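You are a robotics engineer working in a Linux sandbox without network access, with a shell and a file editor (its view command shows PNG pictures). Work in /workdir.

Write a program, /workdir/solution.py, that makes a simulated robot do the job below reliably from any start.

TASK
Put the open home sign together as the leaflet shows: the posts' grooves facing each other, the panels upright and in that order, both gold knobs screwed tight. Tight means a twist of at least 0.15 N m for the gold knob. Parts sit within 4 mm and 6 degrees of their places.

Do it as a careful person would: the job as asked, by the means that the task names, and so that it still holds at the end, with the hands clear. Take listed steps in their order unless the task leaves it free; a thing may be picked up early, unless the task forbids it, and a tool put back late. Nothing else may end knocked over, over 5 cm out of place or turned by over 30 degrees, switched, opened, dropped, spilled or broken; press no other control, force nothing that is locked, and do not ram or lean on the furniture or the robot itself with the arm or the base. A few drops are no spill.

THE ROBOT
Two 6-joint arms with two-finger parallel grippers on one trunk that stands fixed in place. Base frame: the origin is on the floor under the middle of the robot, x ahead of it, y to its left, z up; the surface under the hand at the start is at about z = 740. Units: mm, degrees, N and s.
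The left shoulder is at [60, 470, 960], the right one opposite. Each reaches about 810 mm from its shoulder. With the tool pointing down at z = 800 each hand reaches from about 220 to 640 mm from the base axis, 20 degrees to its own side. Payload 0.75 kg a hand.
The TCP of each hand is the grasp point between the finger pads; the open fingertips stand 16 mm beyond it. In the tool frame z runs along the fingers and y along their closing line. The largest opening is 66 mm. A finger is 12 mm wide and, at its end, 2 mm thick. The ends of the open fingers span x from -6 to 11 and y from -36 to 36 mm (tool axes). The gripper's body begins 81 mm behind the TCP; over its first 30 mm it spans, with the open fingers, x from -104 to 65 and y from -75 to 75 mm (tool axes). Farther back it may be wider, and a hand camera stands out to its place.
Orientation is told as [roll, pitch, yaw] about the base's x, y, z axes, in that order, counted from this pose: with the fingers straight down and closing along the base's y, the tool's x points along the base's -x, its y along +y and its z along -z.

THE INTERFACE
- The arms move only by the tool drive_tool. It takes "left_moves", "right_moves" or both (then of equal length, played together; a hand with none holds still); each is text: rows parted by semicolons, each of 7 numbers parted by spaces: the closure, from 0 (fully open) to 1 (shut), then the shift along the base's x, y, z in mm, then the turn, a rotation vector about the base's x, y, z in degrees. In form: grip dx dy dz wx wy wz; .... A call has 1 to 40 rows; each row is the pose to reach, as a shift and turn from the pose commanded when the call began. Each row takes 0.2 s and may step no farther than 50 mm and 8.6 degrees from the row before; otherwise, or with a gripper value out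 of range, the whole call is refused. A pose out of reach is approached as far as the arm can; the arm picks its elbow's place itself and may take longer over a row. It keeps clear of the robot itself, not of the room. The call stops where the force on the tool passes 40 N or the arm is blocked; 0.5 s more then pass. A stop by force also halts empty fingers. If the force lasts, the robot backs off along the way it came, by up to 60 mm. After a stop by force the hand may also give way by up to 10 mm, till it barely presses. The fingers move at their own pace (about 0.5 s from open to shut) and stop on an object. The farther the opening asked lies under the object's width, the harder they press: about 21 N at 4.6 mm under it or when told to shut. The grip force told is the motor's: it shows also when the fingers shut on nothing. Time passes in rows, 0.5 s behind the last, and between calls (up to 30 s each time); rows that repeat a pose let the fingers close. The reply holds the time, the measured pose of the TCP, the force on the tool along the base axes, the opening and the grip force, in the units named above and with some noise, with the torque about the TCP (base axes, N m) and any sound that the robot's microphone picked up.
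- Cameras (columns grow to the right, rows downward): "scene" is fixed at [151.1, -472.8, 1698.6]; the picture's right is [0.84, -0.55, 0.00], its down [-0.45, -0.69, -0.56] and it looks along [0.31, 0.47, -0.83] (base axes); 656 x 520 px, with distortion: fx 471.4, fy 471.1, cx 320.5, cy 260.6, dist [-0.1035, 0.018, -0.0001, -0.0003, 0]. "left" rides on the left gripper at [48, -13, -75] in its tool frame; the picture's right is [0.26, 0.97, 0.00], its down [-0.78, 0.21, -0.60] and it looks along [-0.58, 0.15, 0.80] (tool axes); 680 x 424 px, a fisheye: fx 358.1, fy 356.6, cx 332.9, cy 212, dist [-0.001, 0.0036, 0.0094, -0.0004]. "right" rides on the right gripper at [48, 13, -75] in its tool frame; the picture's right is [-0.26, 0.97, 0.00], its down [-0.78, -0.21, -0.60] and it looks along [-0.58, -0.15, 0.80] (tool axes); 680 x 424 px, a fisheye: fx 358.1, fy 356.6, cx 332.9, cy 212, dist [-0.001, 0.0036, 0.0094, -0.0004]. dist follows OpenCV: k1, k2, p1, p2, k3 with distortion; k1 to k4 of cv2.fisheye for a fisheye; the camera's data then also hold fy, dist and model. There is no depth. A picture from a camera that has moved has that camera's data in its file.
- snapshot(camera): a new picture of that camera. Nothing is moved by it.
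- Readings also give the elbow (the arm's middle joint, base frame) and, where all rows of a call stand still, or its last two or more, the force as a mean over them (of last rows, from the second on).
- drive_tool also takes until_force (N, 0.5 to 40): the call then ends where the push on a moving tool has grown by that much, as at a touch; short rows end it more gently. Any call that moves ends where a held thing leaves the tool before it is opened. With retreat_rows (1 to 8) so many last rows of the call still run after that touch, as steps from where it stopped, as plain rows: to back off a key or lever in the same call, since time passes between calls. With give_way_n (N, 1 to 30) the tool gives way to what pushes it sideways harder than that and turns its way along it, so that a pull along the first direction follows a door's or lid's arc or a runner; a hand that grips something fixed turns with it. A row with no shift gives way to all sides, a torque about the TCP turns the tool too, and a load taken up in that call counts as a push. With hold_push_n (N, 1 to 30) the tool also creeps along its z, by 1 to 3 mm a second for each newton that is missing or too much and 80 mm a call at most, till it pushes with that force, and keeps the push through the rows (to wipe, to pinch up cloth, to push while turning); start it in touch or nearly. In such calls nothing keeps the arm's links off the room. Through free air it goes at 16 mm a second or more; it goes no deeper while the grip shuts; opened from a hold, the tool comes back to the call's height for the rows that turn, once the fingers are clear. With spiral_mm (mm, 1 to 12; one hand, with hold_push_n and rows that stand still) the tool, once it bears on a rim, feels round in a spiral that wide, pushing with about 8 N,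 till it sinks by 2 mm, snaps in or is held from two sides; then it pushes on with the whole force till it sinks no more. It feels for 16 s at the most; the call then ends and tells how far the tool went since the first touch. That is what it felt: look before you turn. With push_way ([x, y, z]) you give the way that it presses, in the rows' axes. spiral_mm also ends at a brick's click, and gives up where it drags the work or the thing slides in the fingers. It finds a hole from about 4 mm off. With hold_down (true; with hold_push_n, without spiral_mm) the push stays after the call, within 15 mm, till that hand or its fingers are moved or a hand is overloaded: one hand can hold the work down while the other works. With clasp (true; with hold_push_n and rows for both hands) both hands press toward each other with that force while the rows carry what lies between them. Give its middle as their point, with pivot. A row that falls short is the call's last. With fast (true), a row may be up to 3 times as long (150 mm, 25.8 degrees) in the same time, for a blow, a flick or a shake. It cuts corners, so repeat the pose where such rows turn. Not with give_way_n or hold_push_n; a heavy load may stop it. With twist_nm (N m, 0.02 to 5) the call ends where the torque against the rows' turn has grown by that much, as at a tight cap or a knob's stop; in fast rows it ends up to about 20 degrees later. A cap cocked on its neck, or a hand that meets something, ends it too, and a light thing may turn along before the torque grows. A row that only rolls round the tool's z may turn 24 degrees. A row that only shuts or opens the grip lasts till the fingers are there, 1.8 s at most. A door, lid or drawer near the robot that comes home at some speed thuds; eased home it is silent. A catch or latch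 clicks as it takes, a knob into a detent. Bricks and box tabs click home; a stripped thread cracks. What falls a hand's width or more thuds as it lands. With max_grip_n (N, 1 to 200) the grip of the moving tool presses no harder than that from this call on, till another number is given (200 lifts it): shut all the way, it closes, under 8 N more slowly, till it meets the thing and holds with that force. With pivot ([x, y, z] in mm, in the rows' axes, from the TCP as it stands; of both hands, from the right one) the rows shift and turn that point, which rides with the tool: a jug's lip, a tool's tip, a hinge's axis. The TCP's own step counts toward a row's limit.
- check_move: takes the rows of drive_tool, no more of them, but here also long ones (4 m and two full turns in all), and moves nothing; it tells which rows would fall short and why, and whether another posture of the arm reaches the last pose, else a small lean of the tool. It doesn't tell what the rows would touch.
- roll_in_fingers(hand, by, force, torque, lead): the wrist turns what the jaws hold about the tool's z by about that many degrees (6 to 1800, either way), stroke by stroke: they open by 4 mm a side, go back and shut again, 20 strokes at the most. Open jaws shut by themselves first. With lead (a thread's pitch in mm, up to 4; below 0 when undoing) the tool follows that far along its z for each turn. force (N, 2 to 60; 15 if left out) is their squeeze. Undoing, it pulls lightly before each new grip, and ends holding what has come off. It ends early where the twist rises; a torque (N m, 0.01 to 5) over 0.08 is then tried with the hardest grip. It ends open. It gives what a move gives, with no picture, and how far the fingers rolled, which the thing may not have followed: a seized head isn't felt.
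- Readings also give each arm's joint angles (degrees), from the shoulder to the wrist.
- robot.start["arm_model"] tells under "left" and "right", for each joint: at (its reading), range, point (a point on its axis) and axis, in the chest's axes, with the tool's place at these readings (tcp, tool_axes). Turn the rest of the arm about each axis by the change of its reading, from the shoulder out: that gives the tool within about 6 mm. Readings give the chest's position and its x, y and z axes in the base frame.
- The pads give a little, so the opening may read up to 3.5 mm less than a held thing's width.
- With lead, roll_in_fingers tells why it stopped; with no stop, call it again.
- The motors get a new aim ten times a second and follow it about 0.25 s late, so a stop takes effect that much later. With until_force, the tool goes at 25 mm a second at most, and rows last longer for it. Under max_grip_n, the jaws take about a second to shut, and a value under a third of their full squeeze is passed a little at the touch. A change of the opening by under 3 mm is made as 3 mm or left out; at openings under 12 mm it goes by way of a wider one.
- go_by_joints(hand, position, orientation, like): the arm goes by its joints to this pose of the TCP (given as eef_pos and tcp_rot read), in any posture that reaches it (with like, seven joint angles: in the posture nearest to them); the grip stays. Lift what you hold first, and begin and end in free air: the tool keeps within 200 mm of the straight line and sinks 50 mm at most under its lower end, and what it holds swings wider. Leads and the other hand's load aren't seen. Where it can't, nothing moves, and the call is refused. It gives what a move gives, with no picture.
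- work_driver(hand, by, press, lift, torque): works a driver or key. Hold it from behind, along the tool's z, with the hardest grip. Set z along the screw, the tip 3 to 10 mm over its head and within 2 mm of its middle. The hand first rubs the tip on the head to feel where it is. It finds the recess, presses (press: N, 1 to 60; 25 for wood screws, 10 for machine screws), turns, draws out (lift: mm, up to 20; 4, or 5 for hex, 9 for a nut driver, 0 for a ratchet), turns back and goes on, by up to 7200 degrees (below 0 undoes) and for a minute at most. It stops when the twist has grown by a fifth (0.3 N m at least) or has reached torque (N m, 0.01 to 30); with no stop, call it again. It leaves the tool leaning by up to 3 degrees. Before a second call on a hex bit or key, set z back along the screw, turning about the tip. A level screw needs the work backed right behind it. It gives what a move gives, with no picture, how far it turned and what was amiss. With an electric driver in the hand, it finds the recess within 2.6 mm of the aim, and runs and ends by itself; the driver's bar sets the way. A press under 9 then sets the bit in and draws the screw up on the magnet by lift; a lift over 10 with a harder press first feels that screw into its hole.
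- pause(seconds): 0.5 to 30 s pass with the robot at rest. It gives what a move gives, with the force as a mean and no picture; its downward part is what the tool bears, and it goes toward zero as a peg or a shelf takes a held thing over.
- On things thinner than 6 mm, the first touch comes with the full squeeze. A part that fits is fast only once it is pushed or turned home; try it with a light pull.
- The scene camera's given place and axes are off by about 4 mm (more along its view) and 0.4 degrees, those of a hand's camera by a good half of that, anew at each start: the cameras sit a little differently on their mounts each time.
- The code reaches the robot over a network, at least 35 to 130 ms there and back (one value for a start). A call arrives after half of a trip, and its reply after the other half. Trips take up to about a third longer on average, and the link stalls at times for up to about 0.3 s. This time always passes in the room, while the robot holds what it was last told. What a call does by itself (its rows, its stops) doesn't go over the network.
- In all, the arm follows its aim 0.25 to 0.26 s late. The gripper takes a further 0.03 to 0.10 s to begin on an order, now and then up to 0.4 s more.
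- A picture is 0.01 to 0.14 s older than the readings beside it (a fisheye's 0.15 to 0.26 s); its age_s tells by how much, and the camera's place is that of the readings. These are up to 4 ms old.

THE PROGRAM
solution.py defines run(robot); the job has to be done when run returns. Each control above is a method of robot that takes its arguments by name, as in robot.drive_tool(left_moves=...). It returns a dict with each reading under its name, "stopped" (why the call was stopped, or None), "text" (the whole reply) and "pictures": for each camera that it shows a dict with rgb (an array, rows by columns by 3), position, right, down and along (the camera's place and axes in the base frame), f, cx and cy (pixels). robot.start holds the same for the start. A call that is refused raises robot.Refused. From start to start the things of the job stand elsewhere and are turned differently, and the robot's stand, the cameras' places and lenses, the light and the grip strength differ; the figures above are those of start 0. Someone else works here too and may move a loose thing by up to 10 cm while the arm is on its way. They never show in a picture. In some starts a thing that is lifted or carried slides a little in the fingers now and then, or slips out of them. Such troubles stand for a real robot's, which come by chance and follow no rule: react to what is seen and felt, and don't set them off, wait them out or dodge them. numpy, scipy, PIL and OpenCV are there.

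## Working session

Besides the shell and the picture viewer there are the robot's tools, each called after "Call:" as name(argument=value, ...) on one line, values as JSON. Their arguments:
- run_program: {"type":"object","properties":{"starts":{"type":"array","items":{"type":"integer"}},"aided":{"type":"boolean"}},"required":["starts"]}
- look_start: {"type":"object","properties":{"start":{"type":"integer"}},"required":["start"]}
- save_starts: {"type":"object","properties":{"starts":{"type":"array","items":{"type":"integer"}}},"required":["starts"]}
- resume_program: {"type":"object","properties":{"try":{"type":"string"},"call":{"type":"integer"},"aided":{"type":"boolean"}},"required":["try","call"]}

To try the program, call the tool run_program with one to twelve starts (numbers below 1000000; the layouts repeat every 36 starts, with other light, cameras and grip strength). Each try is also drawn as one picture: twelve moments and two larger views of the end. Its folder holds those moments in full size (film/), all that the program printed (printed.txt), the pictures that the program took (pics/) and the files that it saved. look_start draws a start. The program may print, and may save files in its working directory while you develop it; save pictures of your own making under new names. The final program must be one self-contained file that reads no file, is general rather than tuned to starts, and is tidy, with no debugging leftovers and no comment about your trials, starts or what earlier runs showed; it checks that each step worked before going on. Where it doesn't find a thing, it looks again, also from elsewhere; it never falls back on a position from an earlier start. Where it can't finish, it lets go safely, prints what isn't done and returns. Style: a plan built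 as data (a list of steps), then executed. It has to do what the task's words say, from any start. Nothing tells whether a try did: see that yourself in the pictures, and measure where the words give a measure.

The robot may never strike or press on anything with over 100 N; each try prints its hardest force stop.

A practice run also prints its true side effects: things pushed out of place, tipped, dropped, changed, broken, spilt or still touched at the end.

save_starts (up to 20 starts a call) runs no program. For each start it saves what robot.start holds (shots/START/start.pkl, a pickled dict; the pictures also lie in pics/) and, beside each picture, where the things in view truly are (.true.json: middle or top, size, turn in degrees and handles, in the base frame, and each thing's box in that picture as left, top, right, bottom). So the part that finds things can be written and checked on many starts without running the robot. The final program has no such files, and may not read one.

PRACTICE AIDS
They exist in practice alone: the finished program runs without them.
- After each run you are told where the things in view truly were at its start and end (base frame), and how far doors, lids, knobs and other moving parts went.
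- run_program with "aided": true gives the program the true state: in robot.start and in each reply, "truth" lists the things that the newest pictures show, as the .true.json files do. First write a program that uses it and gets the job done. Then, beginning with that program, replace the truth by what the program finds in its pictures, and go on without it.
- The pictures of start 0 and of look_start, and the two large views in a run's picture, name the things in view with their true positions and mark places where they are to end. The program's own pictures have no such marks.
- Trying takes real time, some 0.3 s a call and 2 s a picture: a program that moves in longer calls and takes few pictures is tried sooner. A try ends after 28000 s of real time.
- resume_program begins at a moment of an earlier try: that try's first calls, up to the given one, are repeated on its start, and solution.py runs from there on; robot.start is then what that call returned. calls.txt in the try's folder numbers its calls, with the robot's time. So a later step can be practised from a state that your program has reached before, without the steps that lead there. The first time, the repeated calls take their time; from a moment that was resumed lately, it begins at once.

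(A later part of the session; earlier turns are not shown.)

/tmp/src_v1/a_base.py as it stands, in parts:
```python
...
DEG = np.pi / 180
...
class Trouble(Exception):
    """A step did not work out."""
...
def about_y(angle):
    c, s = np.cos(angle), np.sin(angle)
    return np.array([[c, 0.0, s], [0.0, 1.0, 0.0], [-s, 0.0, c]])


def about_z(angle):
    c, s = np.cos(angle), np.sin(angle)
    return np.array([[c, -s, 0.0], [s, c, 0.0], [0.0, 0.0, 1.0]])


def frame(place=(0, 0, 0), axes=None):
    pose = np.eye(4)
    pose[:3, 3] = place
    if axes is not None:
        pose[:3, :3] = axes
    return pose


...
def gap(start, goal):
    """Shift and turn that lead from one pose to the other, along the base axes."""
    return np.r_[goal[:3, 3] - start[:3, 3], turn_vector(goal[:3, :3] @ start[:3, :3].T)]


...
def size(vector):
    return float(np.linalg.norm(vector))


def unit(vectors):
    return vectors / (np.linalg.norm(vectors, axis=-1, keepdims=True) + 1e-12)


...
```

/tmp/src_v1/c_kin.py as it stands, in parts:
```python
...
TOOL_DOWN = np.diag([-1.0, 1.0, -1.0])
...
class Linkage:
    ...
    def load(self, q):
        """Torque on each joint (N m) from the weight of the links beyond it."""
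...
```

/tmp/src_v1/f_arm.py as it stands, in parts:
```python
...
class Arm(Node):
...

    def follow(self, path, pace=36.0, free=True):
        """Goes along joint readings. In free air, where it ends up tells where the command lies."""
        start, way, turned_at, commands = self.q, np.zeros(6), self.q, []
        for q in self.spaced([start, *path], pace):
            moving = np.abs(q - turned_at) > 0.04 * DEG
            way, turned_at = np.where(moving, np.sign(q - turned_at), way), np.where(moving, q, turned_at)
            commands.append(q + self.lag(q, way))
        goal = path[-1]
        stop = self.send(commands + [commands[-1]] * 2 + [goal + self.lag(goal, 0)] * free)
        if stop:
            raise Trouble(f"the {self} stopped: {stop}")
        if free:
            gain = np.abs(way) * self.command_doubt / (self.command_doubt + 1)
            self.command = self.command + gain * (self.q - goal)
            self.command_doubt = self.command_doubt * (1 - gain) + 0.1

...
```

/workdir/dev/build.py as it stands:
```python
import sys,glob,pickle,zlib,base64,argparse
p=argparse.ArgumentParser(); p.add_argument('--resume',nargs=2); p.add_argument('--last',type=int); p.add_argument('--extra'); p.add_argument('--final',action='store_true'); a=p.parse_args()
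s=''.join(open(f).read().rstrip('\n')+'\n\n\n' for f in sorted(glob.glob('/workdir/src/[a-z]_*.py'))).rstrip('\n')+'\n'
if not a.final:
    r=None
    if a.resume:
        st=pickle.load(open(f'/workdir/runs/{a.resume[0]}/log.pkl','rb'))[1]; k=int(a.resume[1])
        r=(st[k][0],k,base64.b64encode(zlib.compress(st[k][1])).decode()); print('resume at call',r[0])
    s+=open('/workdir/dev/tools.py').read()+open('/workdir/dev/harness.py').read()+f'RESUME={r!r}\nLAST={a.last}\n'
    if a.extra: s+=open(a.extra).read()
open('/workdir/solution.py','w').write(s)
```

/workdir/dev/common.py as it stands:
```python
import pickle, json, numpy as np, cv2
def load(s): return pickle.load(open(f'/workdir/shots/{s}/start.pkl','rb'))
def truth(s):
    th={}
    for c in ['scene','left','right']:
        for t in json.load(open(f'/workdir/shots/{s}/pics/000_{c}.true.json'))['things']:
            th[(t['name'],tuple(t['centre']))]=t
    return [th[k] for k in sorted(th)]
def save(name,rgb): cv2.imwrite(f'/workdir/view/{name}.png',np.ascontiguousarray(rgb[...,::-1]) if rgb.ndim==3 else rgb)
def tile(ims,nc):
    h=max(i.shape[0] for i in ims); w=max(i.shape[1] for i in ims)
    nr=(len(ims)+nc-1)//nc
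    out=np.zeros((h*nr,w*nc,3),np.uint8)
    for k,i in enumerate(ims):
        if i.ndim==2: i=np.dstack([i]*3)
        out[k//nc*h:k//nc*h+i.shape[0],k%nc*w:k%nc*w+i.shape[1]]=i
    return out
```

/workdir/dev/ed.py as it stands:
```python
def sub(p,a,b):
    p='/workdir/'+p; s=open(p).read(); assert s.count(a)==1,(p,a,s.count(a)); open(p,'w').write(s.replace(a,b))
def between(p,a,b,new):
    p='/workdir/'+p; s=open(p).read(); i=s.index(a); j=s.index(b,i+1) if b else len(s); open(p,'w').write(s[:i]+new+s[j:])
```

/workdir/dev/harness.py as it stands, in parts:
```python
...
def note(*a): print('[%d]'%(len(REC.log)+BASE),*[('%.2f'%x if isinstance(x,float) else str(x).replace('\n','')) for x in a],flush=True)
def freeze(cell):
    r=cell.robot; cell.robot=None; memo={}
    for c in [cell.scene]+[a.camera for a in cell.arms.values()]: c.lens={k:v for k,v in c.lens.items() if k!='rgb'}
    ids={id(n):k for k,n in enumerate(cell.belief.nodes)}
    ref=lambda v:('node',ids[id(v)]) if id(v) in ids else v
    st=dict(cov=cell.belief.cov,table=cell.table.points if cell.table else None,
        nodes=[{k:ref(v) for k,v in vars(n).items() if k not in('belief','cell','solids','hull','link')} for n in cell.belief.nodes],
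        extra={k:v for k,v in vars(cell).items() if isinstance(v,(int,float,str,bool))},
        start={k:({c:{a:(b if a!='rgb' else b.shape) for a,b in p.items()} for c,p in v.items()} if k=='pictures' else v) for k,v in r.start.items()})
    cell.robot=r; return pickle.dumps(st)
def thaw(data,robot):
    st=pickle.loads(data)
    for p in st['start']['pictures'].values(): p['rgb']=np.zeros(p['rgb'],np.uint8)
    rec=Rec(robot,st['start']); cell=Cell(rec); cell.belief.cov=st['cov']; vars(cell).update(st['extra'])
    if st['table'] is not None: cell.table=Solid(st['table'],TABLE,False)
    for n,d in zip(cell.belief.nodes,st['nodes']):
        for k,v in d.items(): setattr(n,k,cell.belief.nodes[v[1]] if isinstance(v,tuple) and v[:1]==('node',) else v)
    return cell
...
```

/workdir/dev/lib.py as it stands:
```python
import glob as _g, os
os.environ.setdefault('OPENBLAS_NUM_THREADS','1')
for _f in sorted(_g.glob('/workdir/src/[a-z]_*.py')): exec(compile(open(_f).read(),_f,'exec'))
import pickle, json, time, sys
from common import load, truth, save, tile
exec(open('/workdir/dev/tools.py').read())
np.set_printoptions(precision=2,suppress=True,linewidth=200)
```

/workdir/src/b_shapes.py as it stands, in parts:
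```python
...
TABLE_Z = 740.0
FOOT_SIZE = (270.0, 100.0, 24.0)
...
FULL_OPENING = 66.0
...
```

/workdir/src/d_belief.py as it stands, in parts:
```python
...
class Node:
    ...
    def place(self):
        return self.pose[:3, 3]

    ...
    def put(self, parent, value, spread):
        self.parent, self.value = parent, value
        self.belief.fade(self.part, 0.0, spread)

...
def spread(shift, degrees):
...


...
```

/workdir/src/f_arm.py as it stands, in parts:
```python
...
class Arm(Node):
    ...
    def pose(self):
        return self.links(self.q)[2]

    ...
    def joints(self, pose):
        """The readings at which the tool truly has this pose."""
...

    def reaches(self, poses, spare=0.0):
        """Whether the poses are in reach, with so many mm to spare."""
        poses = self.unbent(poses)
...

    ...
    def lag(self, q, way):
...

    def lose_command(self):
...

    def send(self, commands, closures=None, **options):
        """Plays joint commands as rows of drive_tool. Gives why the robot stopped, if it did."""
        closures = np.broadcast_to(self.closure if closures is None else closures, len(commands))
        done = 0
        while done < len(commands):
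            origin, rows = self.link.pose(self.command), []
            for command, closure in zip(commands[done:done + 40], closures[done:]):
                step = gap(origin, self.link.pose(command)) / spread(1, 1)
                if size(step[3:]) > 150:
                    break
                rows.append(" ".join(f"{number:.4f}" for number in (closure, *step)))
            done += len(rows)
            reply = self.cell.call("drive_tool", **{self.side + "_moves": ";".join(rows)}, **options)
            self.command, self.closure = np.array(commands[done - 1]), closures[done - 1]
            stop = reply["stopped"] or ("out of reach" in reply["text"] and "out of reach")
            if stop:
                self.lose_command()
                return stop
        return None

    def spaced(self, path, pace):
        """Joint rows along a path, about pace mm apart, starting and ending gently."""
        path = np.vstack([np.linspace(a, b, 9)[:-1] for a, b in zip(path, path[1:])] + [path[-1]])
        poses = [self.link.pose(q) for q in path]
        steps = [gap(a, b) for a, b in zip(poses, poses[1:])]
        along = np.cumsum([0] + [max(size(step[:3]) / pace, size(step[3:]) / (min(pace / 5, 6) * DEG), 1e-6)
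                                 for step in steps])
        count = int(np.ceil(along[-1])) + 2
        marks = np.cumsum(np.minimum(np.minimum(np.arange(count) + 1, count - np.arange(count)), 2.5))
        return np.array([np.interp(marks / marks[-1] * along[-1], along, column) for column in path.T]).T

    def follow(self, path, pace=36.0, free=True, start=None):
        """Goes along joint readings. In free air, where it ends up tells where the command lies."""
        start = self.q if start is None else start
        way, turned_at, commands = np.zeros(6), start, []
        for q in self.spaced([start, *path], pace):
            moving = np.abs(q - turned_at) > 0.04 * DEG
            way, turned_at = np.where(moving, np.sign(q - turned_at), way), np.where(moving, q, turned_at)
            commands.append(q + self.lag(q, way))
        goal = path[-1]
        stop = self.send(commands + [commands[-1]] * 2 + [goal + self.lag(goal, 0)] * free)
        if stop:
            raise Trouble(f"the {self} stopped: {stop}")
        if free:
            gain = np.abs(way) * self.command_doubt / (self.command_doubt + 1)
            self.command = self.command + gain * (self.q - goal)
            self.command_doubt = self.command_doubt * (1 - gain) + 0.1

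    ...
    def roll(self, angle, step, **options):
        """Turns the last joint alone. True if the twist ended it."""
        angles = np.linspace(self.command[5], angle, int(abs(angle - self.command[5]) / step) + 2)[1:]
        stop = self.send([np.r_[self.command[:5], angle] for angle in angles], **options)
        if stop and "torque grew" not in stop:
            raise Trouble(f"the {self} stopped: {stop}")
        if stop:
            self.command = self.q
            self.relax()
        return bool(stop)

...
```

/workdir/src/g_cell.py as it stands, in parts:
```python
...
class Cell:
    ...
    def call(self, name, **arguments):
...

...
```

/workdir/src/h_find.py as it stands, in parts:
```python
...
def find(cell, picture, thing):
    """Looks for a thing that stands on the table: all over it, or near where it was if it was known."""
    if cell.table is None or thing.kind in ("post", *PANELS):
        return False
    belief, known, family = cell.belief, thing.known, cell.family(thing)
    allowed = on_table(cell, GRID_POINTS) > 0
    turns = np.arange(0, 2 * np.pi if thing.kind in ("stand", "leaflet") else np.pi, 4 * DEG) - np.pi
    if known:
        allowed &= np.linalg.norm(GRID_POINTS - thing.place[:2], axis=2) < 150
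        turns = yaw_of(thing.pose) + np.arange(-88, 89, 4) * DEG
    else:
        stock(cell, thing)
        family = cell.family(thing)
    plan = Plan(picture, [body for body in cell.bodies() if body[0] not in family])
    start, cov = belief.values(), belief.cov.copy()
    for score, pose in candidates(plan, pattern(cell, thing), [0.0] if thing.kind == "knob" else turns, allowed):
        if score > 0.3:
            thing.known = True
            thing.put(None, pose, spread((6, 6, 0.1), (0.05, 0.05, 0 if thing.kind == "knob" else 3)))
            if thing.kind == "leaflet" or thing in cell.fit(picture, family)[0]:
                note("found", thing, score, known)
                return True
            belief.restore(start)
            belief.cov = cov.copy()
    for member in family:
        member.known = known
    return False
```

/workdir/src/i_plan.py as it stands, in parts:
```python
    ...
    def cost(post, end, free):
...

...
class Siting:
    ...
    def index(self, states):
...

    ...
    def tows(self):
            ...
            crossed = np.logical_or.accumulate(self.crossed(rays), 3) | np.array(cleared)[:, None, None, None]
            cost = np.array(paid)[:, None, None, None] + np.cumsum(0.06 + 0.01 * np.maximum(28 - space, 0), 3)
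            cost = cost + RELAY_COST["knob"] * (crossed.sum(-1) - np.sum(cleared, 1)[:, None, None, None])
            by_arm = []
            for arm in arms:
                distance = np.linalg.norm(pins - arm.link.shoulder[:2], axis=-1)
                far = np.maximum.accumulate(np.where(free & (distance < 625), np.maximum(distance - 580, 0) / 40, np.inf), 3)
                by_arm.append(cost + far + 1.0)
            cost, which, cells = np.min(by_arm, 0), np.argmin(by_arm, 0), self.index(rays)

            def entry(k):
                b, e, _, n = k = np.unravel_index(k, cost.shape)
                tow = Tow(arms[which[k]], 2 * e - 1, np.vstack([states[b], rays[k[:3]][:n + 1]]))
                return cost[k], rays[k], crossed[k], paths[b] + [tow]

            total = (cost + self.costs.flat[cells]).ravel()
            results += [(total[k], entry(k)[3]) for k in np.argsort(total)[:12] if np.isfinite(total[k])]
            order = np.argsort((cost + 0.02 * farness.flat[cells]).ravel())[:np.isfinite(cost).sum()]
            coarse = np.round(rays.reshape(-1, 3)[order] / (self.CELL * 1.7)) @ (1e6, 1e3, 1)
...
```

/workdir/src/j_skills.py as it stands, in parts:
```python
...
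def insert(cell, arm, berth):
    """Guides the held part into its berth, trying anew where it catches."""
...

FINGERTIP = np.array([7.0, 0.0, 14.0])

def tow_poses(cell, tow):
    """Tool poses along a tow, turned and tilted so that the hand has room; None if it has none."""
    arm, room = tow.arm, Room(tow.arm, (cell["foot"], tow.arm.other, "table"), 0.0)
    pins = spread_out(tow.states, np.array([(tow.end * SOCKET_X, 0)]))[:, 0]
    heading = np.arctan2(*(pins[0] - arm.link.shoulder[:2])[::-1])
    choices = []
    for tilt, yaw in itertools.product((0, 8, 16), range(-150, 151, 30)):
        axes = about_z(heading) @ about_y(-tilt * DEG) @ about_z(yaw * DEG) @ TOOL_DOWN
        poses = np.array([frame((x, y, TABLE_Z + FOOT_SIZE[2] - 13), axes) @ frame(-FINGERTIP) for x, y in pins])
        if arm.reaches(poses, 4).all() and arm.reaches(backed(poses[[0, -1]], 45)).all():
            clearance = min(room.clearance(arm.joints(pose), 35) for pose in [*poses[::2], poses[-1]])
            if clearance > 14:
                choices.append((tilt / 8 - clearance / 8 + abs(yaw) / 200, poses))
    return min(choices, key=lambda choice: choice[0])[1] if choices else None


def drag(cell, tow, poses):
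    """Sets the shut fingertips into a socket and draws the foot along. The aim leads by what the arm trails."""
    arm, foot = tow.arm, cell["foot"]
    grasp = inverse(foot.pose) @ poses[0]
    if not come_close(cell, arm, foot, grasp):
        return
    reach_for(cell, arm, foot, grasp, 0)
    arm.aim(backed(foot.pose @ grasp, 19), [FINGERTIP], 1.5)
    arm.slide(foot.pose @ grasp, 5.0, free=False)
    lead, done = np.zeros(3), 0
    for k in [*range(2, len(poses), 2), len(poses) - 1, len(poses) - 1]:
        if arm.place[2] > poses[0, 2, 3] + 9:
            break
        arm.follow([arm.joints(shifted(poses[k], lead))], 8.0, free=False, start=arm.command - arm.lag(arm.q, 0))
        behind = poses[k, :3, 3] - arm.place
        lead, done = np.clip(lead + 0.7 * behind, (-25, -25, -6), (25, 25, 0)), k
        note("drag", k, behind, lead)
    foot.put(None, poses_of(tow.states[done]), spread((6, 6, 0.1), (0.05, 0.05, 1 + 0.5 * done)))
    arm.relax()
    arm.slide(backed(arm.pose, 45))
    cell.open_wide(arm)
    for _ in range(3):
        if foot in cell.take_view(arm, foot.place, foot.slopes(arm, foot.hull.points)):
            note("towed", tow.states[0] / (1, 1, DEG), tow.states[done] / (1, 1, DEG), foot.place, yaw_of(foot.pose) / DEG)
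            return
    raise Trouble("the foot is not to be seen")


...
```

```bash
cd /workdir; python dev/build.py
```

```text
(no output)
```

Call:
run_program(starts=[0,1,3,4], aided=true)

```text
start 0: the program ran to its end; ended at 455 s after 216 calls; force stops 0; side effects: none; picture: runs/018_start0/film.png
truly, at the start (base frame, mm): black sign foot middle [485.0, -12.0, 752.0], turned 172.0 degrees; white grooved post middle [425.0, 188.0, 833.0], turned -120.0 degrees; white grooved post middle [494.0, 148.0, 833.0], turned -120.0 degrees; white times panel middle [359.0, -266.0, 764.0], turned -121.0 degrees; blue sale panel middle [462.0, -328.0, 782.0], turned -121.0 degrees; red open home panel middle [411.0, -297.0, 766.0], turned -121.0 degrees; white top rail middle [580.0, 424.0, 746.0], turned 172.0 degrees; gold knob middle [298.0, -142.0, 754.0], turned -85.0 degrees; gold knob middle [306.0, 92.0, 754.0], turned 31.0 degrees; post block middle [460.0, 168.0, 754.0], turned -120.0 degrees; panel stand middle [411.0, -297.0, 749.0], turned -121.0 degrees
truly, at the end (base frame, mm): black sign foot middle [363.0, -29.0, 752.0], turned -126.0 degrees; white grooved post middle [425.0, 188.0, 833.0], turned -120.0 degrees; white grooved post middle [494.0, 148.0, 833.0], turned -120.0 degrees; white times panel middle [359.0, -266.0, 764.0], turned -121.0 degrees; blue sale panel middle [462.0, -328.0, 782.0], turned -121.0 degrees; red open home panel middle [411.0, -297.0, 766.0], turned -121.0 degrees; white top rail middle [580.0, 424.0, 746.0], turned 172.0 degrees; gold knob middle [273.0, -155.0, 754.0], turned -74.0 degrees; gold knob middle [306.0, 92.0, 754.0], turned 31.0 degrees; panel stand middle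 [411.0, -297.0, 749.0], turned -121.0 degrees; post block middle [460.0, 168.0, 754.0], turned -120.0 degrees
FAIL step 1 call 216: Trouble("the foot doesn't get within reach") | stuck 0 tows 12 trouble 0

start 1: the program ran to its end; ended at 148 s after 53 calls; force stops 0; side effects: sign foot is still touched; picture: runs/018_start1/film.png
truly, at the start (base frame, mm): black sign foot middle [446.0, 23.0, 752.0], turned 159.0 degrees; white grooved post middle [441.0, 235.0, 833.0], turned -85.0 degrees; white grooved post middle [521.0, 243.0, 833.0], turned -85.0 degrees; white times panel middle [307.0, -221.0, 764.0], turned -117.0 degrees; blue sale panel middle [414.0, -276.0, 782.0], turned -117.0 degrees; red open home panel middle [360.0, -249.0, 766.0], turned -117.0 degrees; white top rail middle [395.0, 483.0, 746.0], turned -107.0 degrees; gold knob middle [290.0, 268.0, 754.0], turned 144.0 degrees; gold knob middle [315.0, 176.0, 754.0], turned 63.0 degrees; post block middle [481.0, 239.0, 754.0], turned -85.0 degrees; panel stand middle [360.0, -249.0, 749.0], turned -117.0 degrees
truly, at the end (base frame, mm): black sign foot middle [372.0, -36.0, 752.0], turned -178.0 degrees; white grooved post middle [441.0, 235.0, 833.0], turned -85.0 degrees; white grooved post middle [521.0, 243.0, 833.0], turned -85.0 degrees; white times panel middle [307.0, -221.0, 764.0], turned -117.0 degrees; blue sale panel middle [414.0, -276.0, 782.0], turned -117.0 degrees; red open home panel middle [360.0, -249.0, 766.0], turned -117.0 degrees; white top rail middle [395.0, 483.0, 746.0], turned -107.0 degrees; gold knob middle [290.0, 268.0, 754.0], turned 144.0 degrees; gold knob middle [315.0, 176.0, 754.0], turned 63.0 degrees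; panel stand middle [360.0, -249.0, 749.0], turned -117.0 degrees; post block middle [481.0, 239.0, 754.0], turned -85.0 degrees
FAIL step 1 call 52: Refused('row 1 steps farther than a row can; nothing moved') | stuck 0 tows 0 trouble 0

start 3: the program ran to its end; ended at 586 s after 264 calls; force stops 0; side effects: none; picture: runs/018_start3/film.png
truly, at the start (base frame, mm): black sign foot middle [543.0, 35.0, 752.0], turned -2.0 degrees; white grooved post middle [477.0, 244.0, 833.0], turned -123.0 degrees; white grooved post middle [545.0, 200.0, 833.0], turned -123.0 degrees; white times panel middle [488.0, -370.0, 764.0], turned -81.0 degrees; blue sale panel middle [607.0, -351.0, 782.0], turned -81.0 degrees; red open home panel middle [548.0, -360.0, 766.0], turned -81.0 degrees; white top rail middle [531.0, 386.0, 746.0], turned 159.0 degrees; gold knob middle [470.0, -104.0, 754.0], turned -177.0 degrees; gold knob middle [375.0, 178.0, 754.0], turned -146.0 degrees; post block middle [511.0, 222.0, 754.0], turned -123.0 degrees; panel stand middle [548.0, -360.0, 749.0], turned -81.0 degrees
truly, at the end (base frame, mm): black sign foot middle [371.0, -5.0, 752.0], turned 86.0 degrees; white grooved post middle [477.0, 244.0, 833.0], turned -123.0 degrees; white grooved post middle [545.0, 200.0, 833.0], turned -123.0 degrees; white times panel middle [488.0, -370.0, 764.0], turned -81.0 degrees; blue sale panel middle [607.0, -351.0, 782.0], turned -81.0 degrees; red open home panel middle [548.0, -360.0, 766.0], turned -81.0 degrees; white top rail middle [531.0, 386.0, 746.0], turned 159.0 degrees; gold knob middle [401.0, 359.0, 754.0], turned -87.0 degrees; gold knob middle [375.0, 178.0, 754.0], turned -146.0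 degrees; post block middle [511.0, 222.0, 754.0], turned -123.0 degrees
FAIL step 1 call 264: Trouble("the foot doesn't get within reach") | stuck 0 tows 11 trouble 0

start 4: the program crashed; ended at 274 s after 111 calls; force stops 0; side effects: none; picture: runs/018_start4/film.png
truly, at the start (base frame, mm): black sign foot middle [483.0, -16.0, 752.0], turned -91.0 degrees; white grooved post middle [494.0, 228.0, 833.0], turned -91.0 degrees; white grooved post middle [574.0, 227.0, 833.0], turned -91.0 degrees; white times panel middle [492.0, -319.0, 764.0], turned -73.0 degrees; blue sale panel middle [607.0, -283.0, 782.0], turned -73.0 degrees; red open home panel middle [550.0, -301.0, 766.0], turned -73.0 degrees; white top rail middle [564.0, 430.0, 746.0], turned 168.0 degrees; gold knob middle [648.0, -44.0, 754.0], turned -31.0 degrees; gold knob middle [384.0, -208.0, 754.0], turned 117.0 degrees; post block middle [534.0, 228.0, 754.0], turned -91.0 degrees; panel stand middle [550.0, -301.0, 749.0], turned -73.0 degrees
truly, at the end (base frame, mm): black sign foot middle [417.0, 12.0, 752.0], turned -86.0 degrees; white grooved post middle [424.0, -88.0, 833.0], turned 94.0 degrees; white grooved post middle [574.0, 227.0, 833.0], turned -91.0 degrees; white times panel middle [492.0, -319.0, 764.0], turned -73.0 degrees; blue sale panel middle [607.0, -283.0, 782.0], turned -73.0 degrees; red open home panel middle [550.0, -301.0, 766.0], turned -73.0 degrees; white top rail middle [564.0, 430.0, 746.0], turned 168.0 degrees; gold knob middle [648.0, -44.0, 754.0], turned -31.0 degrees; gold knob middle [384.0, -208.0, 754.0], turned 117.0 degrees; panel stand middle [550.0, -301.0, 749.0], turned -73.0 degrees; post block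 middle [534.0, 228.0, 754.0], turned -91.0 degrees; sign leaflet middle [840.0, -40.0, 873.0], turned -73.0 degrees
Traceback (most recent call last):
  File "solution.py", line 2259, in run
    states['end']=(len(REC.log)+BASE,freeze(cell))
                                     ~~~~~~^^^^^^
  File "solution.py", line 2223, in freeze
    cell.robot=r; return pickle.dumps(st)
                         ~~~~~~~~~~~~^^^^
_pickle.PicklingError: Can't pickle <class '<run_path>.Thing'>: import of module '<run_path>' failed
```

```bash
cd /workdir; grep -v "drag\|found" runs/018_start0/notes.txt | cut -c1-210 | head -40; grep drag runs/018_start0/notes.txt | head -12; grep -v "found" runs/018_start1/notes.txt | cut -c1-200| head -20; grep -h found runs/018_start[013]/notes.txt | awk '{printf "%s %s %s %s; ",$3,$4,$5,$6}'
```

```text
[0] STEP 0 find the parts
[11] astray left [foot] seen 4
[20] jolted rail Match(points=148, share=0.777027027027027) Match(points=148, share=0.9527027027027027) [ 0.1 -0.1 -0.  -0.  -0.   0.1]
[37] foof 4.4,-0.6,-0.1/-0 | rair 3.5,0.0,0.0/0 | firk 4.1,-1.8,0.5/0 | seck 4.3,-1.6,0.5/0 | firp 3.8,-0.4,0.8/1 | secp 4.6,0.1,0.7/1 | whiw 6.0,-1.1,-0.2/-0 | blub 6.2,-1.4,-0.1/-0 | redr 5.5,-1.4,0.1/-0
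[37] cpu 21 t 100
[37] STEP 1 set the foot within reach
[37] plan inf 13.00 [('right', -1, 180), ('right', 1, 84), ('left', 1, 96), ('right', -1, 12)]
[55] towed [489.4 -12.6  -8.1] [427.3 -77.6  14.3] [434.1 -72.7 740. ] 10.99
[55] plan inf 11.84 [('right', -1, 48), ('right', 1, 108), ('left', 1, 84), ('right', -1, 12)]
[72] towed [434.1 -72.7  11. ] [ 429.  -103.2   21.5] [433.  -98.2 740. ] 20.35
[72] plan inf 10.07 [('right', 1, 96), ('left', 1, 108)]
[90] towed [433.  -98.2  20.3] [384.2 -62.1  41.7] [385.3 -57.8 740. ] 41.30
[90] plan inf 8.57 [('right', -1, 12), ('left', 1, 96)]
[105] towed [385.3 -57.8  41.3] [390.6 -62.8  44. ] [385.3 -58.2 740. ] 41.32
[105] plan inf 8.62 [('left', 1, 84), ('right', -1, 24)]
[123] towed [385.3 -58.2  41.3] [369.5 -13.5  56.7] [366.8 -30.5 740. ] 54.30
[123] plan inf 7.74 [('right', -1, 12), ('left', 1, 48)]
[138] towed [366.8 -30.5  54.3] [366.8 -30.5  54.3] [366.8 -30.8 740. ] 54.18
[138] plan inf 7.68 [('right', -1, 12), ('left', 1, 48)]
[151] towed [366.8 -30.8  54.2] [366.8 -30.8  54.2] [366.8 -31.  740. ] 54.20
[151] plan inf 7.73 [('right', -1, 24), ('left', 1, 36)]
[164] towed [366.8 -31.   54.2] [366.8 -31.   54.2] [366.7 -31.2 740. ] 54.28
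[164] plan inf 7.71 [('right', -1, 12), ('left', 1, 48)]
[177] towed [366.7 -31.2  54.3] [366.7 -31.2  54.3] [367.1 -30.7 740. ] 54.21
[177] plan inf 7.68 [('right', -1, 12), ('left', 1, 48)]
[190] towed [367.1 -30.7  54.2] [367.1 -30.7  54.2] [366.9 -30.8 740. ] 54.15
[190] plan inf 7.59 [('right', -1, 12), ('left', 1, 36)]
[203] towed [366.9 -30.8  54.1] [366.9 -30.8  54.1] [367.  -30.5 740. ] 54.20
[203] plan inf 7.68 [('right', -1, 12), ('left', 1, 48)]
[216] jolted block Match(points=46, share=0.782608695652174) Match(points=47, share=0.9148936170212766) [ 0.7  0.9 -0.  -0.   0.   0.6]
[216] towed [367.  -30.5  54.2] [367.  -30.5  54.2] [366.7 -30.3 740. ] 54.17
Traceback (most recent call last):
  File "solution.py", line 2254, in run
    if not perform(cell,step): end='GAVE UP at %d'%k; break
           ~~~~~~~^^^^^^^^^^^
  File "solution.py", line 2171, in perform
    step.action(cell, *step.arguments)
    ~~~~~~~~~~~^^^^^^^^^^^^^^^^^^^^^^^
  File "solution.py", line 2080, in site_foot
    raise Trouble("the foot doesn't get within reach")
[45] drag 2 [-3.8 -2.4 -2.5] [-2.6 -1.7 -1.7]
[46] drag 4 [-5.3 -3.6 -7.9] [-6.3 -4.2 -6. ]
[47] drag 6 [-6.  -3.2 -8.6] [-10.5  -6.4  -6. ]
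[48] drag 8 [-3.4 -1.6 -8.7] [-12.9  -7.5  -6. ]
[49] drag 10 [-0.5 -1.7 -9.3] [-13.3  -8.7  -6. ]
[63] drag 2 [ 2.  -8.3 -3.8] [ 1.4 -5.8 -2.7]
[64] drag 4 [  1.5 -10.7  -7.6] [  2.4 -13.3  -6. ]
[65] drag 4 [  1.4 -10.3  -7.9] [  3.4 -20.5  -6. ]
[66] drag 4 [-0.8  0.4 -7.5] [  2.9 -20.3  -6. ]
[81] drag 2 [-18.1  13.6  -5. ] [-12.7   9.5  -3.5]
[82] drag 4 [-34.   30.2  -5.4] [-25.  25.  -6.]
[83] drag 6 [-8.4 -2.4 -4.2] [-25.   23.3  -6. ]
[0] STEP 0 find the parts
[36] foof 5.8,4.4,-0.1/-0 | rair 3.9,5.3,0.1/0 | firk 5.0,4.2,0.4/0 | seck 4.7,4.5,0.5/0 | firp 5.5,5.0,0.7/1 | secp 5.3,4.8,0.6/1 | whiw 5.9,2.6,0.0/0 | blub 6.4,3.7,-0.0/0 | redr 6.8,3.4,0.0/0
[36] cpu 21 t 106
[36] STEP 1 set the foot within reach
[36] plan inf 9.51 [('left', -1, 144), ('left', 1, 108)]
[40] astray left [stand] seen 4
[45] drag 2 [-16.3  -9.7  -5.3] [-11.4  -6.8  -3.7]
[46] drag 4 [-22.4  -8.1  -5.3] [-25.  -12.4  -6. ]
[47] drag 6 [-11.2   2.6  -4.5] [-25.  -10.6  -6. ]
[48] drag 8 [-19.6  -3.6  -4.5] [-25.  -13.1  -6. ]
[49] drag 10 [-23.1  -1.2  -4.3] [-25. -14.  -6.]
[50] drag 12 [-23.    2.6  -4.5] [-25.  -12.2  -6. ]
[51] drag 12 [-22.9   2.5  -4.6] [-25.  -10.4  -6. ]
[52] drag 12 [-22.7   2.6  -4.7] [-25.   -8.6  -6. ]
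eback (most recent call last):
  File "solution.py", line 2254, in run
    if not perform(cell,step): end='GAVE UP at %d'%k; break
           ~~~~~~~^^^^^^^^^^^
  File "solution.py", line 2171, in perform
    step.action(cell, *step.arguments)
leaflet 0.92 False ; stand 0.62 False ; block 0.78 False ; foot 0.84 False ; rail 0.99 False ; first knob 0.98 False; second knob 0.50 False; leaflet 0.96 False ; stand 0.55 False ; block 0.73 False ; foot 0.83 False ; rail 0.99 False ; first knob 0.96 False; second knob 0.95 False; leaflet 0.94 False ; stand 0.49 False ; block 0.71 False ; foot 0.70 False ; rail 0.99 False ; first knob 0.94 False; second knob 0.92 False; 
```

```bash
cd /workdir; cat > dev/calls.py <<'E'
from lib import *
run=sys.argv[1]; B,st,log,F=pickle.load(open(f'/workdir/runs/{run}/log.pkl','rb'))
lo,hi,side=int(sys.argv[2]),int(sys.argv[3]),sys.argv[4]
np.set_printoptions(precision=1)
for k,(n,kw,o) in enumerate(log):
    k+=B+1
    if lo<=k<=hi and n!='snapshot':
        rows=kw.get(side+'_moves','').split(';'); last=np.array(rows[-1].split(),float)
        print(k,n[:5],len(rows),last,'pos',o[side+'_eef_pos'],'rot',o[side+'_tcp_rot'],'F',o.get(side+'_mean force',o[side+'_contact_force']),'w',o[side+'_gripper_width'],(o['stopped'] or '')[:150])
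E
python dev/calls.py 018_start1 41 52 left; python dev/calls.py 018_start0 129 134 right;  python dev/calls.py 018_start0 42 50 right
```

```text
41 drive 3 [1. 0. 0. 0. 0. 0. 0.] pos [345.0, 57.1, 837.0] rot [1.4, -1.5, -170.3] F [-0.1, 0.21, -1.58] w 0.0 
42 drive 9 [  1.    0.9  -0.5 -44.9   0.1  -0.1   0.4] pos [345.0, 58.4, 793.2] rot [1.2, -1.4, -170.2] F [-5.8, 9.1, -1.0] w 0.0 
43 drive 7 [ 1.   0.2 -0.3 -6.3 -0.  -0.   0.1] pos [345.1, 58.2, 786.6] rot [1.3, -1.3, -170.0] F [-1.6, 2.7, 1.2] w 0.0 
44 drive 8 [  1.   -1.    0.7 -26.1   0.4   0.4   0.2] pos [348.3, 56.4, 769.2] rot [1.8, -1.1, -169.8] F [-6.03, 9.07, 7.14] w 0.0 
45 drive 8 [  1.  -15.6 -19.7   8.7  -0.5  -0.5  -0.3] pos [344.8, 50.4, 772.2] rot [1.1, -0.6, -168.4] F [-5.57, 15.59, 2.68] w 0.0 
46 drive 9 [  1.  -31.  -22.1 -10.5   0.6   0.8   0.1] pos [333.9, 31.9, 772.3] rot [1.8, -0.5, -166.8] F [0.33, 17.01, 12.62] w 0.0 
47 drive 9 [  1.  -30.3 -22.3  -2.1   0.2  -0.1  -0.2] pos [305.5, 4.3, 771.6] rot [1.9, -0.1, -166.9] F [2.35, 13.93, 11.87] w 0.0 
48 drive 7 [  1.  -18.1 -15.5   0.3  -0.1   0.3   0.1] pos [296.9, -6.4, 771.7] rot [1.8, -0.3, -166.2] F [4.52, 15.74, 12.52] w 0.0 
49 drive 8 [  1.  -16.5 -19.2   0.4   0.1  -0.1  -0.2] pos [283.2, -25.8, 771.5] rot [1.6, -0.2, -166.2] F [5.44, 15.12, 12.23] w 0.0 
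50 drive 8 [  1.  -18.2 -18.1   0.5  -0.1   0.4   0. ] pos [266.1, -46.5, 771.8] rot [1.9, -0.3, -166.2] F [3.7, 19.31, 12.56] w 0.0 
51 drive 5 [ 1.   4.3 -0.5 13.5 -1.3 -0.7 -0.1] pos [266.0, -46.4, 771.9] rot [2.2, -0.2, -166.5] F [15.52, -13.4, 0.68] w 0.0 
52 drive 5 [  1.   -4.8   6.  -16.4   1.5   0.8   0.1] pos [265.8, -46.5, 772.0] rot [2.4, -0.1, -166.6] F [14.12, -6.95, 10.3] w 0.0 
129 drive 3 [1. 0. 0. 0. 0. 0. 0.] pos [310.3, -114.1, 835.7] rot [0.9, 2.8, 54.6] F [1.4, 1.8, -0.61] w 0.0 
130 drive 9 [  1.    0.6   0.4 -45.1  -0.   -0.1  -0.3] pos [310.5, -114.2, 790.8] rot [0.8, 2.9, 54.1] F [2.3, 3.6, -1.4] w 0.0 
131 drive 7 [ 1.   0.   0.1 -6.3  0.  -0.  -0. ] pos [310.2, -114.7, 783.9] rot [0.8, 3.0, 54.1] F [0.4, 0.2, -1.9] w 0.0 
132 drive 8 [  1.   -2.3  -2.5 -25.8  -0.7   0.3   0.1] pos [311.1, -114.0, 774.5] rot [0.8, 2.7, 54.1] F [-4.74, -7.86, 25.11] w 0.0 
133 drive 2 [ 1.   3.2  3.  16.5  0.9 -0.3 -0.1] pos [310.8, -114.0, 774.4] rot [0.8, 2.7, 54.1] F [1.6, 3.1, 0.7] w 0.0 
134 drive 9 [ 1.  -1.  -0.6 44.8  0.   0.1  0.1] pos [310.0, -114.8, 818.2] rot [0.9, 2.9, 54.2] F [-2.7, -2.1, -1.5] w 0.0 
42 drive 10 [  1.    0.3   0.4 -46.8  -0.1   0.   -0.1] pos [392.4, -2.2, 788.2] rot [0.8, 2.9, 54.6] F [-8.2, -11.6, -0.6] w 0.0 
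43 drive 6 [ 1.   0.1  0.5 -5.7  0.1  0.  -0. ] pos [392.8, -1.1, 783.5] rot [1.2, 2.9, 54.3] F [-9.0, -11.6, -0.4] w 0.0 
44 drive 8 [  1.   -2.4  -2.1 -29.5  -0.9   0.4   0.3] pos [392.8, -1.2, 771.6] rot [0.9, 2.7, 54.5] F [4.75, 5.85, 15.47] w 0.0 
45 drive 7 [  1.   -7.7 -17.1  16.2   1.5  -0.8  -0.7] pos [384.6, -19.4, 766.8] rot [0.9, 2.1, 54.2] F [15.67, 21.68, -5.91] w 0.0 
46 drive 8 [  1.  -15.1 -22.6  -3.6  -0.3  -0.2   0.3] pos [374.0, -39.1, 772.1] rot [0.8, 0.5, 54.0] F [13.87, 17.81, -1.93] w 0.0 
47 drive 8 [  1.  -15.7 -23.6  -6.1   0.    0.2  -0.5] pos [362.6, -60.3, 772.8] rot [0.8, -0.2, 53.8] F [13.93, 16.82, 1.3] w 0.0 
48 drive 8 [  1.  -17.5 -22.6  -1.8  -0.3  -0.2   0.4] pos [348.0, -82.8, 773.0] rot [0.4, -0.6, 53.8] F [13.97, 15.12, 2.77] w 0.0 
49 drive 8 [  1.  -13.7 -22.9  -1.6   0.    0.2  -0.4] pos [333.0, -103.4, 773.7] rot [0.7, -0.7, 53.5] F [13.2, 15.02, 3.46] w 0.0 
50 drive 2 [ 1.  12.3  8.3 10.5  2.1 -1.8 -0.3] pos [333.1, -102.9, 773.4] rot [0.8, -0.9, 53.4] F [5.2, 8.0, 1.1] w 0.0 
```

```bash
cd /workdir; cat > /tmp/e.py <<'E'
import sys; sys.path.insert(0,'dev')
from ed import *
sub('src/j_skills.py','FINGERTIP = np.array([7.0, 0.0, 14.0])','FINGERTIP = np.array([3.0, 0.0, 14.0])')
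between('src/j_skills.py','    for tilt, yaw in itertools.product((0, 8, 16)','        if arm.reaches(poses, 4)','''    for tilt, yaw, skew in itertools.product((0, 8, 16), range(0, 360, 90), (0, -18, 18)):
        lean = about_z(heading) @ about_y(-tilt * DEG) @ about_z(-heading)
        poses = np.array([frame((*pin, TABLE_Z + FOOT_SIZE[2] - 13), lean @ about_z(state[2] + (yaw + skew) * DEG) @ TOOL_DOWN)
                          for pin, state in zip(pins, tow.states)]) @ frame(-FINGERTIP)
''')
sub('src/j_skills.py','''            clearance = min(room.clearance(arm.joints(pose), 35) for pose in [*poses[::2], poses[-1]])
            if clearance > 14:
                choices.append((tilt / 8 - clearance / 8 + abs(yaw) / 200, poses))''','''            joints = np.array([arm.joints(pose) for pose in [*poses[::2], poses[-1]]])
            clearance = min(room.clearance(q, 35) for q in joints)
            if clearance > 14 and np.ptp(joints[:, 5]) < np.pi:
                choices.append((tilt / 8 - clearance / 8 + abs(skew) / 15, poses))''')
between('src/j_skills.py','    lead, done = np.zeros(3), 0','    foot.put(None, poses_of','''    start, way = poses[0, :3, 3], np.sign(arm.joints(poses[-1]) - arm.q)
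    length, course = size(poses[-1, :3, 3] - start), unit(poses[-1, :3, 3] - start)
    aim, done = start.copy(), 0
    note("seated", arm.place - start)
    for _ in range(len(poses) + 12):
        progress = (arm.place - start) @ course
        done = int(np.clip(round(progress / length * (len(poses) - 1)), 0, len(poses) - 1))
        if progress > length - 4 or arm.place[2] > start[2] + 10 or size(aim - arm.place) > 80:
            break
        aim += np.clip(start + course * min(progress + 16, length + 2) - arm.place, -16, 16)
        aim[2] = np.clip(aim[2], start[2] - 6, start[2])
        q = arm.joints(frame(aim, poses[done, :3, :3]))
        arm.drive(np.linspace(arm.command, q + arm.lag(q, way), 4)[1:])
        note("drag", progress, arm.place - start - course * ((arm.place - start) @ course), aim - arm.place)
''')
sub('src/f_arm.py','''    def follow(self, path, pace=36.0, free=True, start=None):''','''    def follow(self, path, pace=36.0, free=True):''')
sub('src/f_arm.py','''        start = self.q if start is None else start
        way, turned_at, commands = np.zeros(6), start, []
        for q in self.spaced([start, *path], pace):''','''        way, turned_at, commands = np.zeros(6), self.q, []
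        for q in self.spaced([self.q, *path], pace):''')
sub('src/f_arm.py','''        stop = self.send(commands + [commands[-1]] * 2 + [goal + self.lag(goal, 0)] * free)
        if stop:
            raise Trouble(f"the {self} stopped: {stop}")
''','''        self.drive(commands + [commands[-1]] * 2 + [goal + self.lag(goal, 0)] * free)
''')
between('src/f_arm.py','    def send(','    def spaced(','''    def drive(self, commands, **options):
        """Plays joint commands as rows of drive_tool. True if the twist that was asked for ended them."""
        first = gap(self.link.pose(self.command), self.link.pose(commands[0]))
        commands = [*np.linspace(self.command, commands[0], int(size(first / spread(25, 6))) + 2)[1:-1], *commands]
        while commands:
            origin, rows = self.link.pose(self.command), []
            for command in commands[:40]:
                step = gap(origin, self.link.pose(command)) / spread(1, 1)
                if size(step[3:]) > 150:
                    break
                rows.append(" ".join(f"{number:.4f}" for number in (self.closure, *step)))
            reply = self.cell.call("drive_tool", **{self.side + "_moves": ";".join(rows)}, **options)
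            self.command, commands = commands[len(rows) - 1], commands[len(rows):]
            stop = reply["stopped"] or ("out of reach" if "out of reach" in reply["text"] else "")
            if "torque grew" in stop:
                self.command = self.q
                return True
            if stop:
                self.lose_command()
                raise Trouble(f"the {self} stopped: {stop}")
        return False

''')
between('src/f_arm.py','        stop = self.send([np.r_','','''        twisted = self.drive([np.r_[self.command[:5], angle] for angle in angles], **options)
        if twisted:
            self.relax()
        return twisted

    def relax(self):
        """Stops pushing: the command is set to what holds the arm where it is."""
        self.drive([self.q + self.lag(self.q, 0)] * 2)

    def grip(self, opening):
        self.closure = 1 - opening / FULL_OPENING
        self.drive([self.command] * 3)
''')
sub('src/i_plan.py','''            cost, which, cells = np.min(by_arm, 0), np.argmin(by_arm, 0), self.index(rays)
''','''            cost, which, cells = np.min(by_arm, 0), np.argmin(by_arm, 0), self.index(rays)
            cost[..., 0] = np.inf
''')
sub('src/h_find.py','if score > 0.3:','if score > (0.45 if thing.kind in ("rail", "knob") and not known else 0.3):')
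sub('dev/harness.py',"ref=lambda v:('node',ids[id(v)]) if id(v) in ids else v","ref=lambda v:('node',ids[id(v)]) if id(v) in ids else tuple(map(ref,v)) if isinstance(v,tuple) else v")
sub('dev/harness.py',"""        for k,v in d.items(): setattr(n,k,cell.belief.nodes[v[1]] if isinstance(v,tuple) and v[:1]==('node',) else v)""","""        de=lambda v:v if not isinstance(v,tuple) else cell.belief.nodes[v[1]] if isinstance(v[0],str) else tuple(map(de,v))
        for k,v in d.items(): setattr(n,k,de(v))""")
E
python /tmp/e.py; grep -n "send(" src/*.py; grep -v "drag\|found" runs/018_start3/notes.txt | cut -c1-180 | head -32; python dev/build.py
```

```text
[0] STEP 0 find the parts
[10] jolted block Match(points=73, share=0.6438356164383562) Match(points=74, share=0.8243243243243243) [-0.1 -0.4 -0.   0.  -0.   0.2]
[10] astray left [blue panel, red panel] seen 6
[16] astray left [foot] seen 5
[37] foof 0.2,1.4,-0.1/1 | rair -1.2,2.8,0.0/-0 | firk -0.0,1.5,0.5/0 | seck 0.7,1.4,0.5/0 | firp -0.2,1.8,1.1/0 | secp -0.5,2.6,0.7/0 | whiw 2.0,1.1,0.1/0 | blub 1.9,0.9,-0.0/0 | 
[37] cpu 21 t 109
[37] STEP 1 set the foot within reach
[37] plan inf 14.05 [('left', 1, 72), ('right', 1, 264), ('right', -1, 132), ('left', -1, 108)]
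[37] move second knob 6.28 left arm False tilt 52.00 [-4.2  3.5 13.8] [400. 360. 740.]
[40] astray left [foot] seen 2
[56] gripped second knob 23.90 1.55
[59] left err -0.3,1.1,0.0 zspan 29.4/30 True
[59] astray left [stand, foot] seen 1
[63] jolted block Match(points=29, share=0.7241379310344828) Match(points=31, share=1.0) [ 3.7  0.3 -0.  -0.  -0.  -0.4]
[63] left err -2.2,0.7,0.9 zspan 29.2/30 True
[74] plan inf 12.20 [('left', 1, 72), ('right', 1, 264), ('right', -1, 132), ('left', -1, 108)]
[77] jolted block Match(points=54, share=0.6296296296296297) Match(points=53, share=1.0) [-4.1  2.3 -0.   0.   0.   0.2]
[91] towed [543.5  35.9 178.6] [ 480.6   13.  -174. ] [495.4   6.4 740. ] -174.50
[91] plan inf 11.15 [('right', 1, 264), ('right', -1, 168), ('left', -1, 120)]
[113] towed [ 495.4    6.4 -174.5] [ 485.4  -54.8 -153.6] [493.6 -46.4 740. ] -155.43
[113] plan inf 10.36 [('right', 1, 156), ('right', -1, 156), ('left', -1, 84)]
[126] towed [ 493.6  -46.4 -155.4] [ 493.6  -46.4 -155.4] [493.5 -45.8 740. ] -155.23
[126] plan inf 10.36 [('right', 1, 156), ('right', -1, 156), ('left', -1, 84)]
[147] towed [ 493.5  -45.8 -155.2] [ 431.2 -165.8 -133.5] [ 434.8 -157.3  740. ] -136.49
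[147] plan inf 9.11 [('right', -1, 168), ('left', -1, 84)]
[169] towed [ 434.8 -157.3 -136.5] [ 370.3  -68.  -100.5] [378.2 -66.3 740. ] -104.08
[169] plan inf 7.07 [('left', -1, 60)]
[173] jolted block Match(points=53, share=0.8301886792452831) Match(points=52, share=1.0) [ 0.9  0.8 -0.   0.   0.  -0.9]
[185] towed [ 378.2  -66.3 -104.1] [ 382.3  -19.2 -101.7] [377.  -43.1 740. ] -101.96
[185] plan inf 6.49 [('left', -1, 60)]
[202] towed [ 377.   -43.1 -102. ] [361.2   6.9 -93.7] [363.5  -8.2 740. ] -94.89
[202] plan inf 6.26 [('right', 1, 12)]
```

Call:
run_program(starts=[0,1,3,4], aided=true)

```text
start 0: the program ran to its end; ended at 1120 s after 543 calls; force stops 0; side effects: sign knob1 is still touched; picture: runs/019_start0/film.png
truly, at the start (base frame, mm): black sign foot middle [485.0, -12.0, 752.0], turned 172.0 degrees; white grooved post middle [425.0, 188.0, 833.0], turned -120.0 degrees; white grooved post middle [494.0, 148.0, 833.0], turned -120.0 degrees; white times panel middle [359.0, -266.0, 764.0], turned -121.0 degrees; blue sale panel middle [462.0, -328.0, 782.0], turned -121.0 degrees; red open home panel middle [411.0, -297.0, 766.0], turned -121.0 degrees; white top rail middle [580.0, 424.0, 746.0], turned 172.0 degrees; gold knob middle [298.0, -142.0, 754.0], turned -85.0 degrees; gold knob middle [306.0, 92.0, 754.0], turned 31.0 degrees; post block middle [460.0, 168.0, 754.0], turned -120.0 degrees; panel stand middle [411.0, -297.0, 749.0], turned -121.0 degrees
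truly, at the end (base frame, mm): black sign foot middle [365.0, 10.0, 752.0], turned -118.0 degrees; white grooved post middle [322.0, -78.0, 834.0], turned 62.0 degrees; white grooved post middle [415.0, 100.0, 834.0], turned -119.0 degrees; white times panel middle [366.0, 10.0, 780.0], turned -118.0 degrees; blue sale panel middle [368.0, 11.0, 831.0], turned -117.0 degrees; red open home panel middle [371.0, 12.0, 883.0], turned -117.0 degrees; white top rail middle [373.0, 12.0, 912.0], turned 63.0 degrees; gold knob middle [419.0, 103.0, 928.0], turned -73.0 degrees; post block middle [459.0, 169.0, 754.0], turned -120.0 degrees; panel stand middle [410.0, -297.0, 749.0], turned -121.0 degrees; sign leaflet middle [805.0, 13.0, 873.0], turned -85.0 degrees
FAIL step 8 call 543: Trouble('the left arm stopped: stopped in row 10 (left hand): the held thing left the tool; the commanded pose is now the measured one') | stuck 0 tows 5 trouble 0

start 1: the program ran to its end; ended at 519 s after 230 calls; force stops 0; side effects: sign times is still touched; picture: runs/019_start1/film.png
truly, at the start (base frame, mm): black sign foot middle [446.0, 23.0, 752.0], turned 159.0 degrees; white grooved post middle [441.0, 235.0, 833.0], turned -85.0 degrees; white grooved post middle [521.0, 243.0, 833.0], turned -85.0 degrees; white times panel middle [307.0, -221.0, 764.0], turned -117.0 degrees; blue sale panel middle [414.0, -276.0, 782.0], turned -117.0 degrees; red open home panel middle [360.0, -249.0, 766.0], turned -117.0 degrees; white top rail middle [395.0, 483.0, 746.0], turned -107.0 degrees; gold knob middle [290.0, 268.0, 754.0], turned 144.0 degrees; gold knob middle [315.0, 176.0, 754.0], turned 63.0 degrees; post block middle [481.0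, 239.0, 754.0], turned -85.0 degrees; panel stand middle [360.0, -249.0, 749.0], turned -117.0 degrees
truly, at the end (base frame, mm): black sign foot middle [368.0, 34.0, 752.0], turned -156.0 degrees; white grooved post middle [277.0, -7.0, 833.0], turned 24.0 degrees; white grooved post middle [459.0, 75.0, 833.0], turned -156.0 degrees; white times panel middle [369.0, 35.0, 960.0], turned 24.0 degrees; blue sale panel middle [414.0, -276.0, 782.0], turned -117.0 degrees; red open home panel middle [360.0, -249.0, 766.0], turned -117.0 degrees; white top rail middle [395.0, 483.0, 746.0], turned -107.0 degrees; gold knob middle [290.0, 268.0, 754.0], turned 144.0 degrees; gold knob middle [315.0, 176.0, 754.0], turned 63.0 degrees; post block middle [479.0, 240.0, 754.0], turned -85.0 degrees; panel stand middle [360.0, -249.0, 749.0], turned -117.0 degrees; sign leaflet middle [740.0, -6.0, 873.0], turned -92.0 degrees
FAIL step 4 call 230: Trouble('the place of the white panel is out of reach') | stuck 0 tows 3 trouble 0

start 3: the program ran to its end; ended at 1340 s after 642 calls; force stops 0; side effects: none; picture: runs/019_start3/film.png
truly, at the start (base frame, mm): black sign foot middle [543.0, 35.0, 752.0], turned -2.0 degrees; white grooved post middle [477.0, 244.0, 833.0], turned -123.0 degrees; white grooved post middle [545.0, 200.0, 833.0], turned -123.0 degrees; white times panel middle [488.0, -370.0, 764.0], turned -81.0 degrees; blue sale panel middle [607.0, -351.0, 782.0], turned -81.0 degrees; red open home panel middle [548.0, -360.0, 766.0], turned -81.0 degrees; white top rail middle [531.0, 386.0, 746.0], turned 159.0 degrees; gold knob middle [470.0, -104.0, 754.0], turned -177.0 degrees; gold knob middle [375.0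, 178.0, 754.0], turned -146.0 degrees; post block middle [511.0, 222.0, 754.0], turned -123.0 degrees; panel stand middle [548.0, -360.0, 749.0], turned -81.0 degrees
truly, at the end (base frame, mm): black sign foot middle [375.0, 2.0, 752.0], turned 92.0 degrees; white grooved post middle [371.0, 102.0, 834.0], turned -90.0 degrees; white grooved post middle [378.0, -98.0, 834.0], turned 92.0 degrees; white times panel middle [375.0, 2.0, 780.0], turned -88.0 degrees; blue sale panel middle [375.0, 2.0, 830.0], turned -88.0 degrees; white top rail middle [375.0, 2.0, 907.0], turned -88.0 degrees; gold knob middle [371.0, 102.0, 927.0], turned -92.0 degrees; gold knob middle [375.0, 178.0, 754.0], turned -146.0 degrees; post block middle [509.0, 224.0, 754.0], turned -123.0 degrees
FAIL step 9 call 642: Trouble('no clear way for the left arm') | stuck 0 tows 8 trouble 0

start 4: the program ran to its end; ended at 627 s after 293 calls; force stops 0; side effects: sign sale is still touched; picture: runs/019_start4/film.png
truly, at the start (base frame, mm): black sign foot middle [483.0, -16.0, 752.0], turned -91.0 degrees; white grooved post middle [494.0, 228.0, 833.0], turned -91.0 degrees; white grooved post middle [574.0, 227.0, 833.0], turned -91.0 degrees; white times panel middle [492.0, -319.0, 764.0], turned -73.0 degrees; blue sale panel middle [607.0, -283.0, 782.0], turned -73.0 degrees; red open home panel middle [550.0, -301.0, 766.0], turned -73.0 degrees; white top rail middle [564.0, 430.0, 746.0], turned 168.0 degrees; gold knob middle [648.0, -44.0, 754.0], turned -31.0 degrees; gold knob middle [384.0, -208.0, 754.0], turned 117.0 degrees; post block middle [534.0, 228.0, 754.0], turned -91.0 degrees; panel stand middle [550.0, -301.0, 749.0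], turned -73.0 degrees
truly, at the end (base frame, mm): black sign foot middle [409.0, 21.0, 752.0], turned -89.0 degrees; white grooved post middle [410.0, -78.0, 833.0], turned 91.0 degrees; white grooved post middle [407.0, 125.0, 834.0], turned -89.0 degrees; white times panel middle [409.0, 21.0, 780.0], turned -89.0 degrees; blue sale panel middle [409.0, 27.0, 918.0], turned -89.0 degrees; red open home panel middle [549.0, -301.0, 766.0], turned -73.0 degrees; white top rail middle [564.0, 430.0, 746.0], turned 168.0 degrees; gold knob middle [648.0, -44.0, 754.0], turned -31.0 degrees; gold knob middle [384.0, -208.0, 754.0], turned 117.0 degrees; post block middle [534.0, 228.0, 754.0], turned -91.0 degrees; panel stand middle [549.0, -301.0, 749.0], turned -73.0 degrees; sign leaflet middle [840.0, -40.0, 873.0], turned -73.0 degrees
FAIL step 5 call 293: Trouble("the right arm can't reach that far") | stuck 0 tows 2 trouble 0
```

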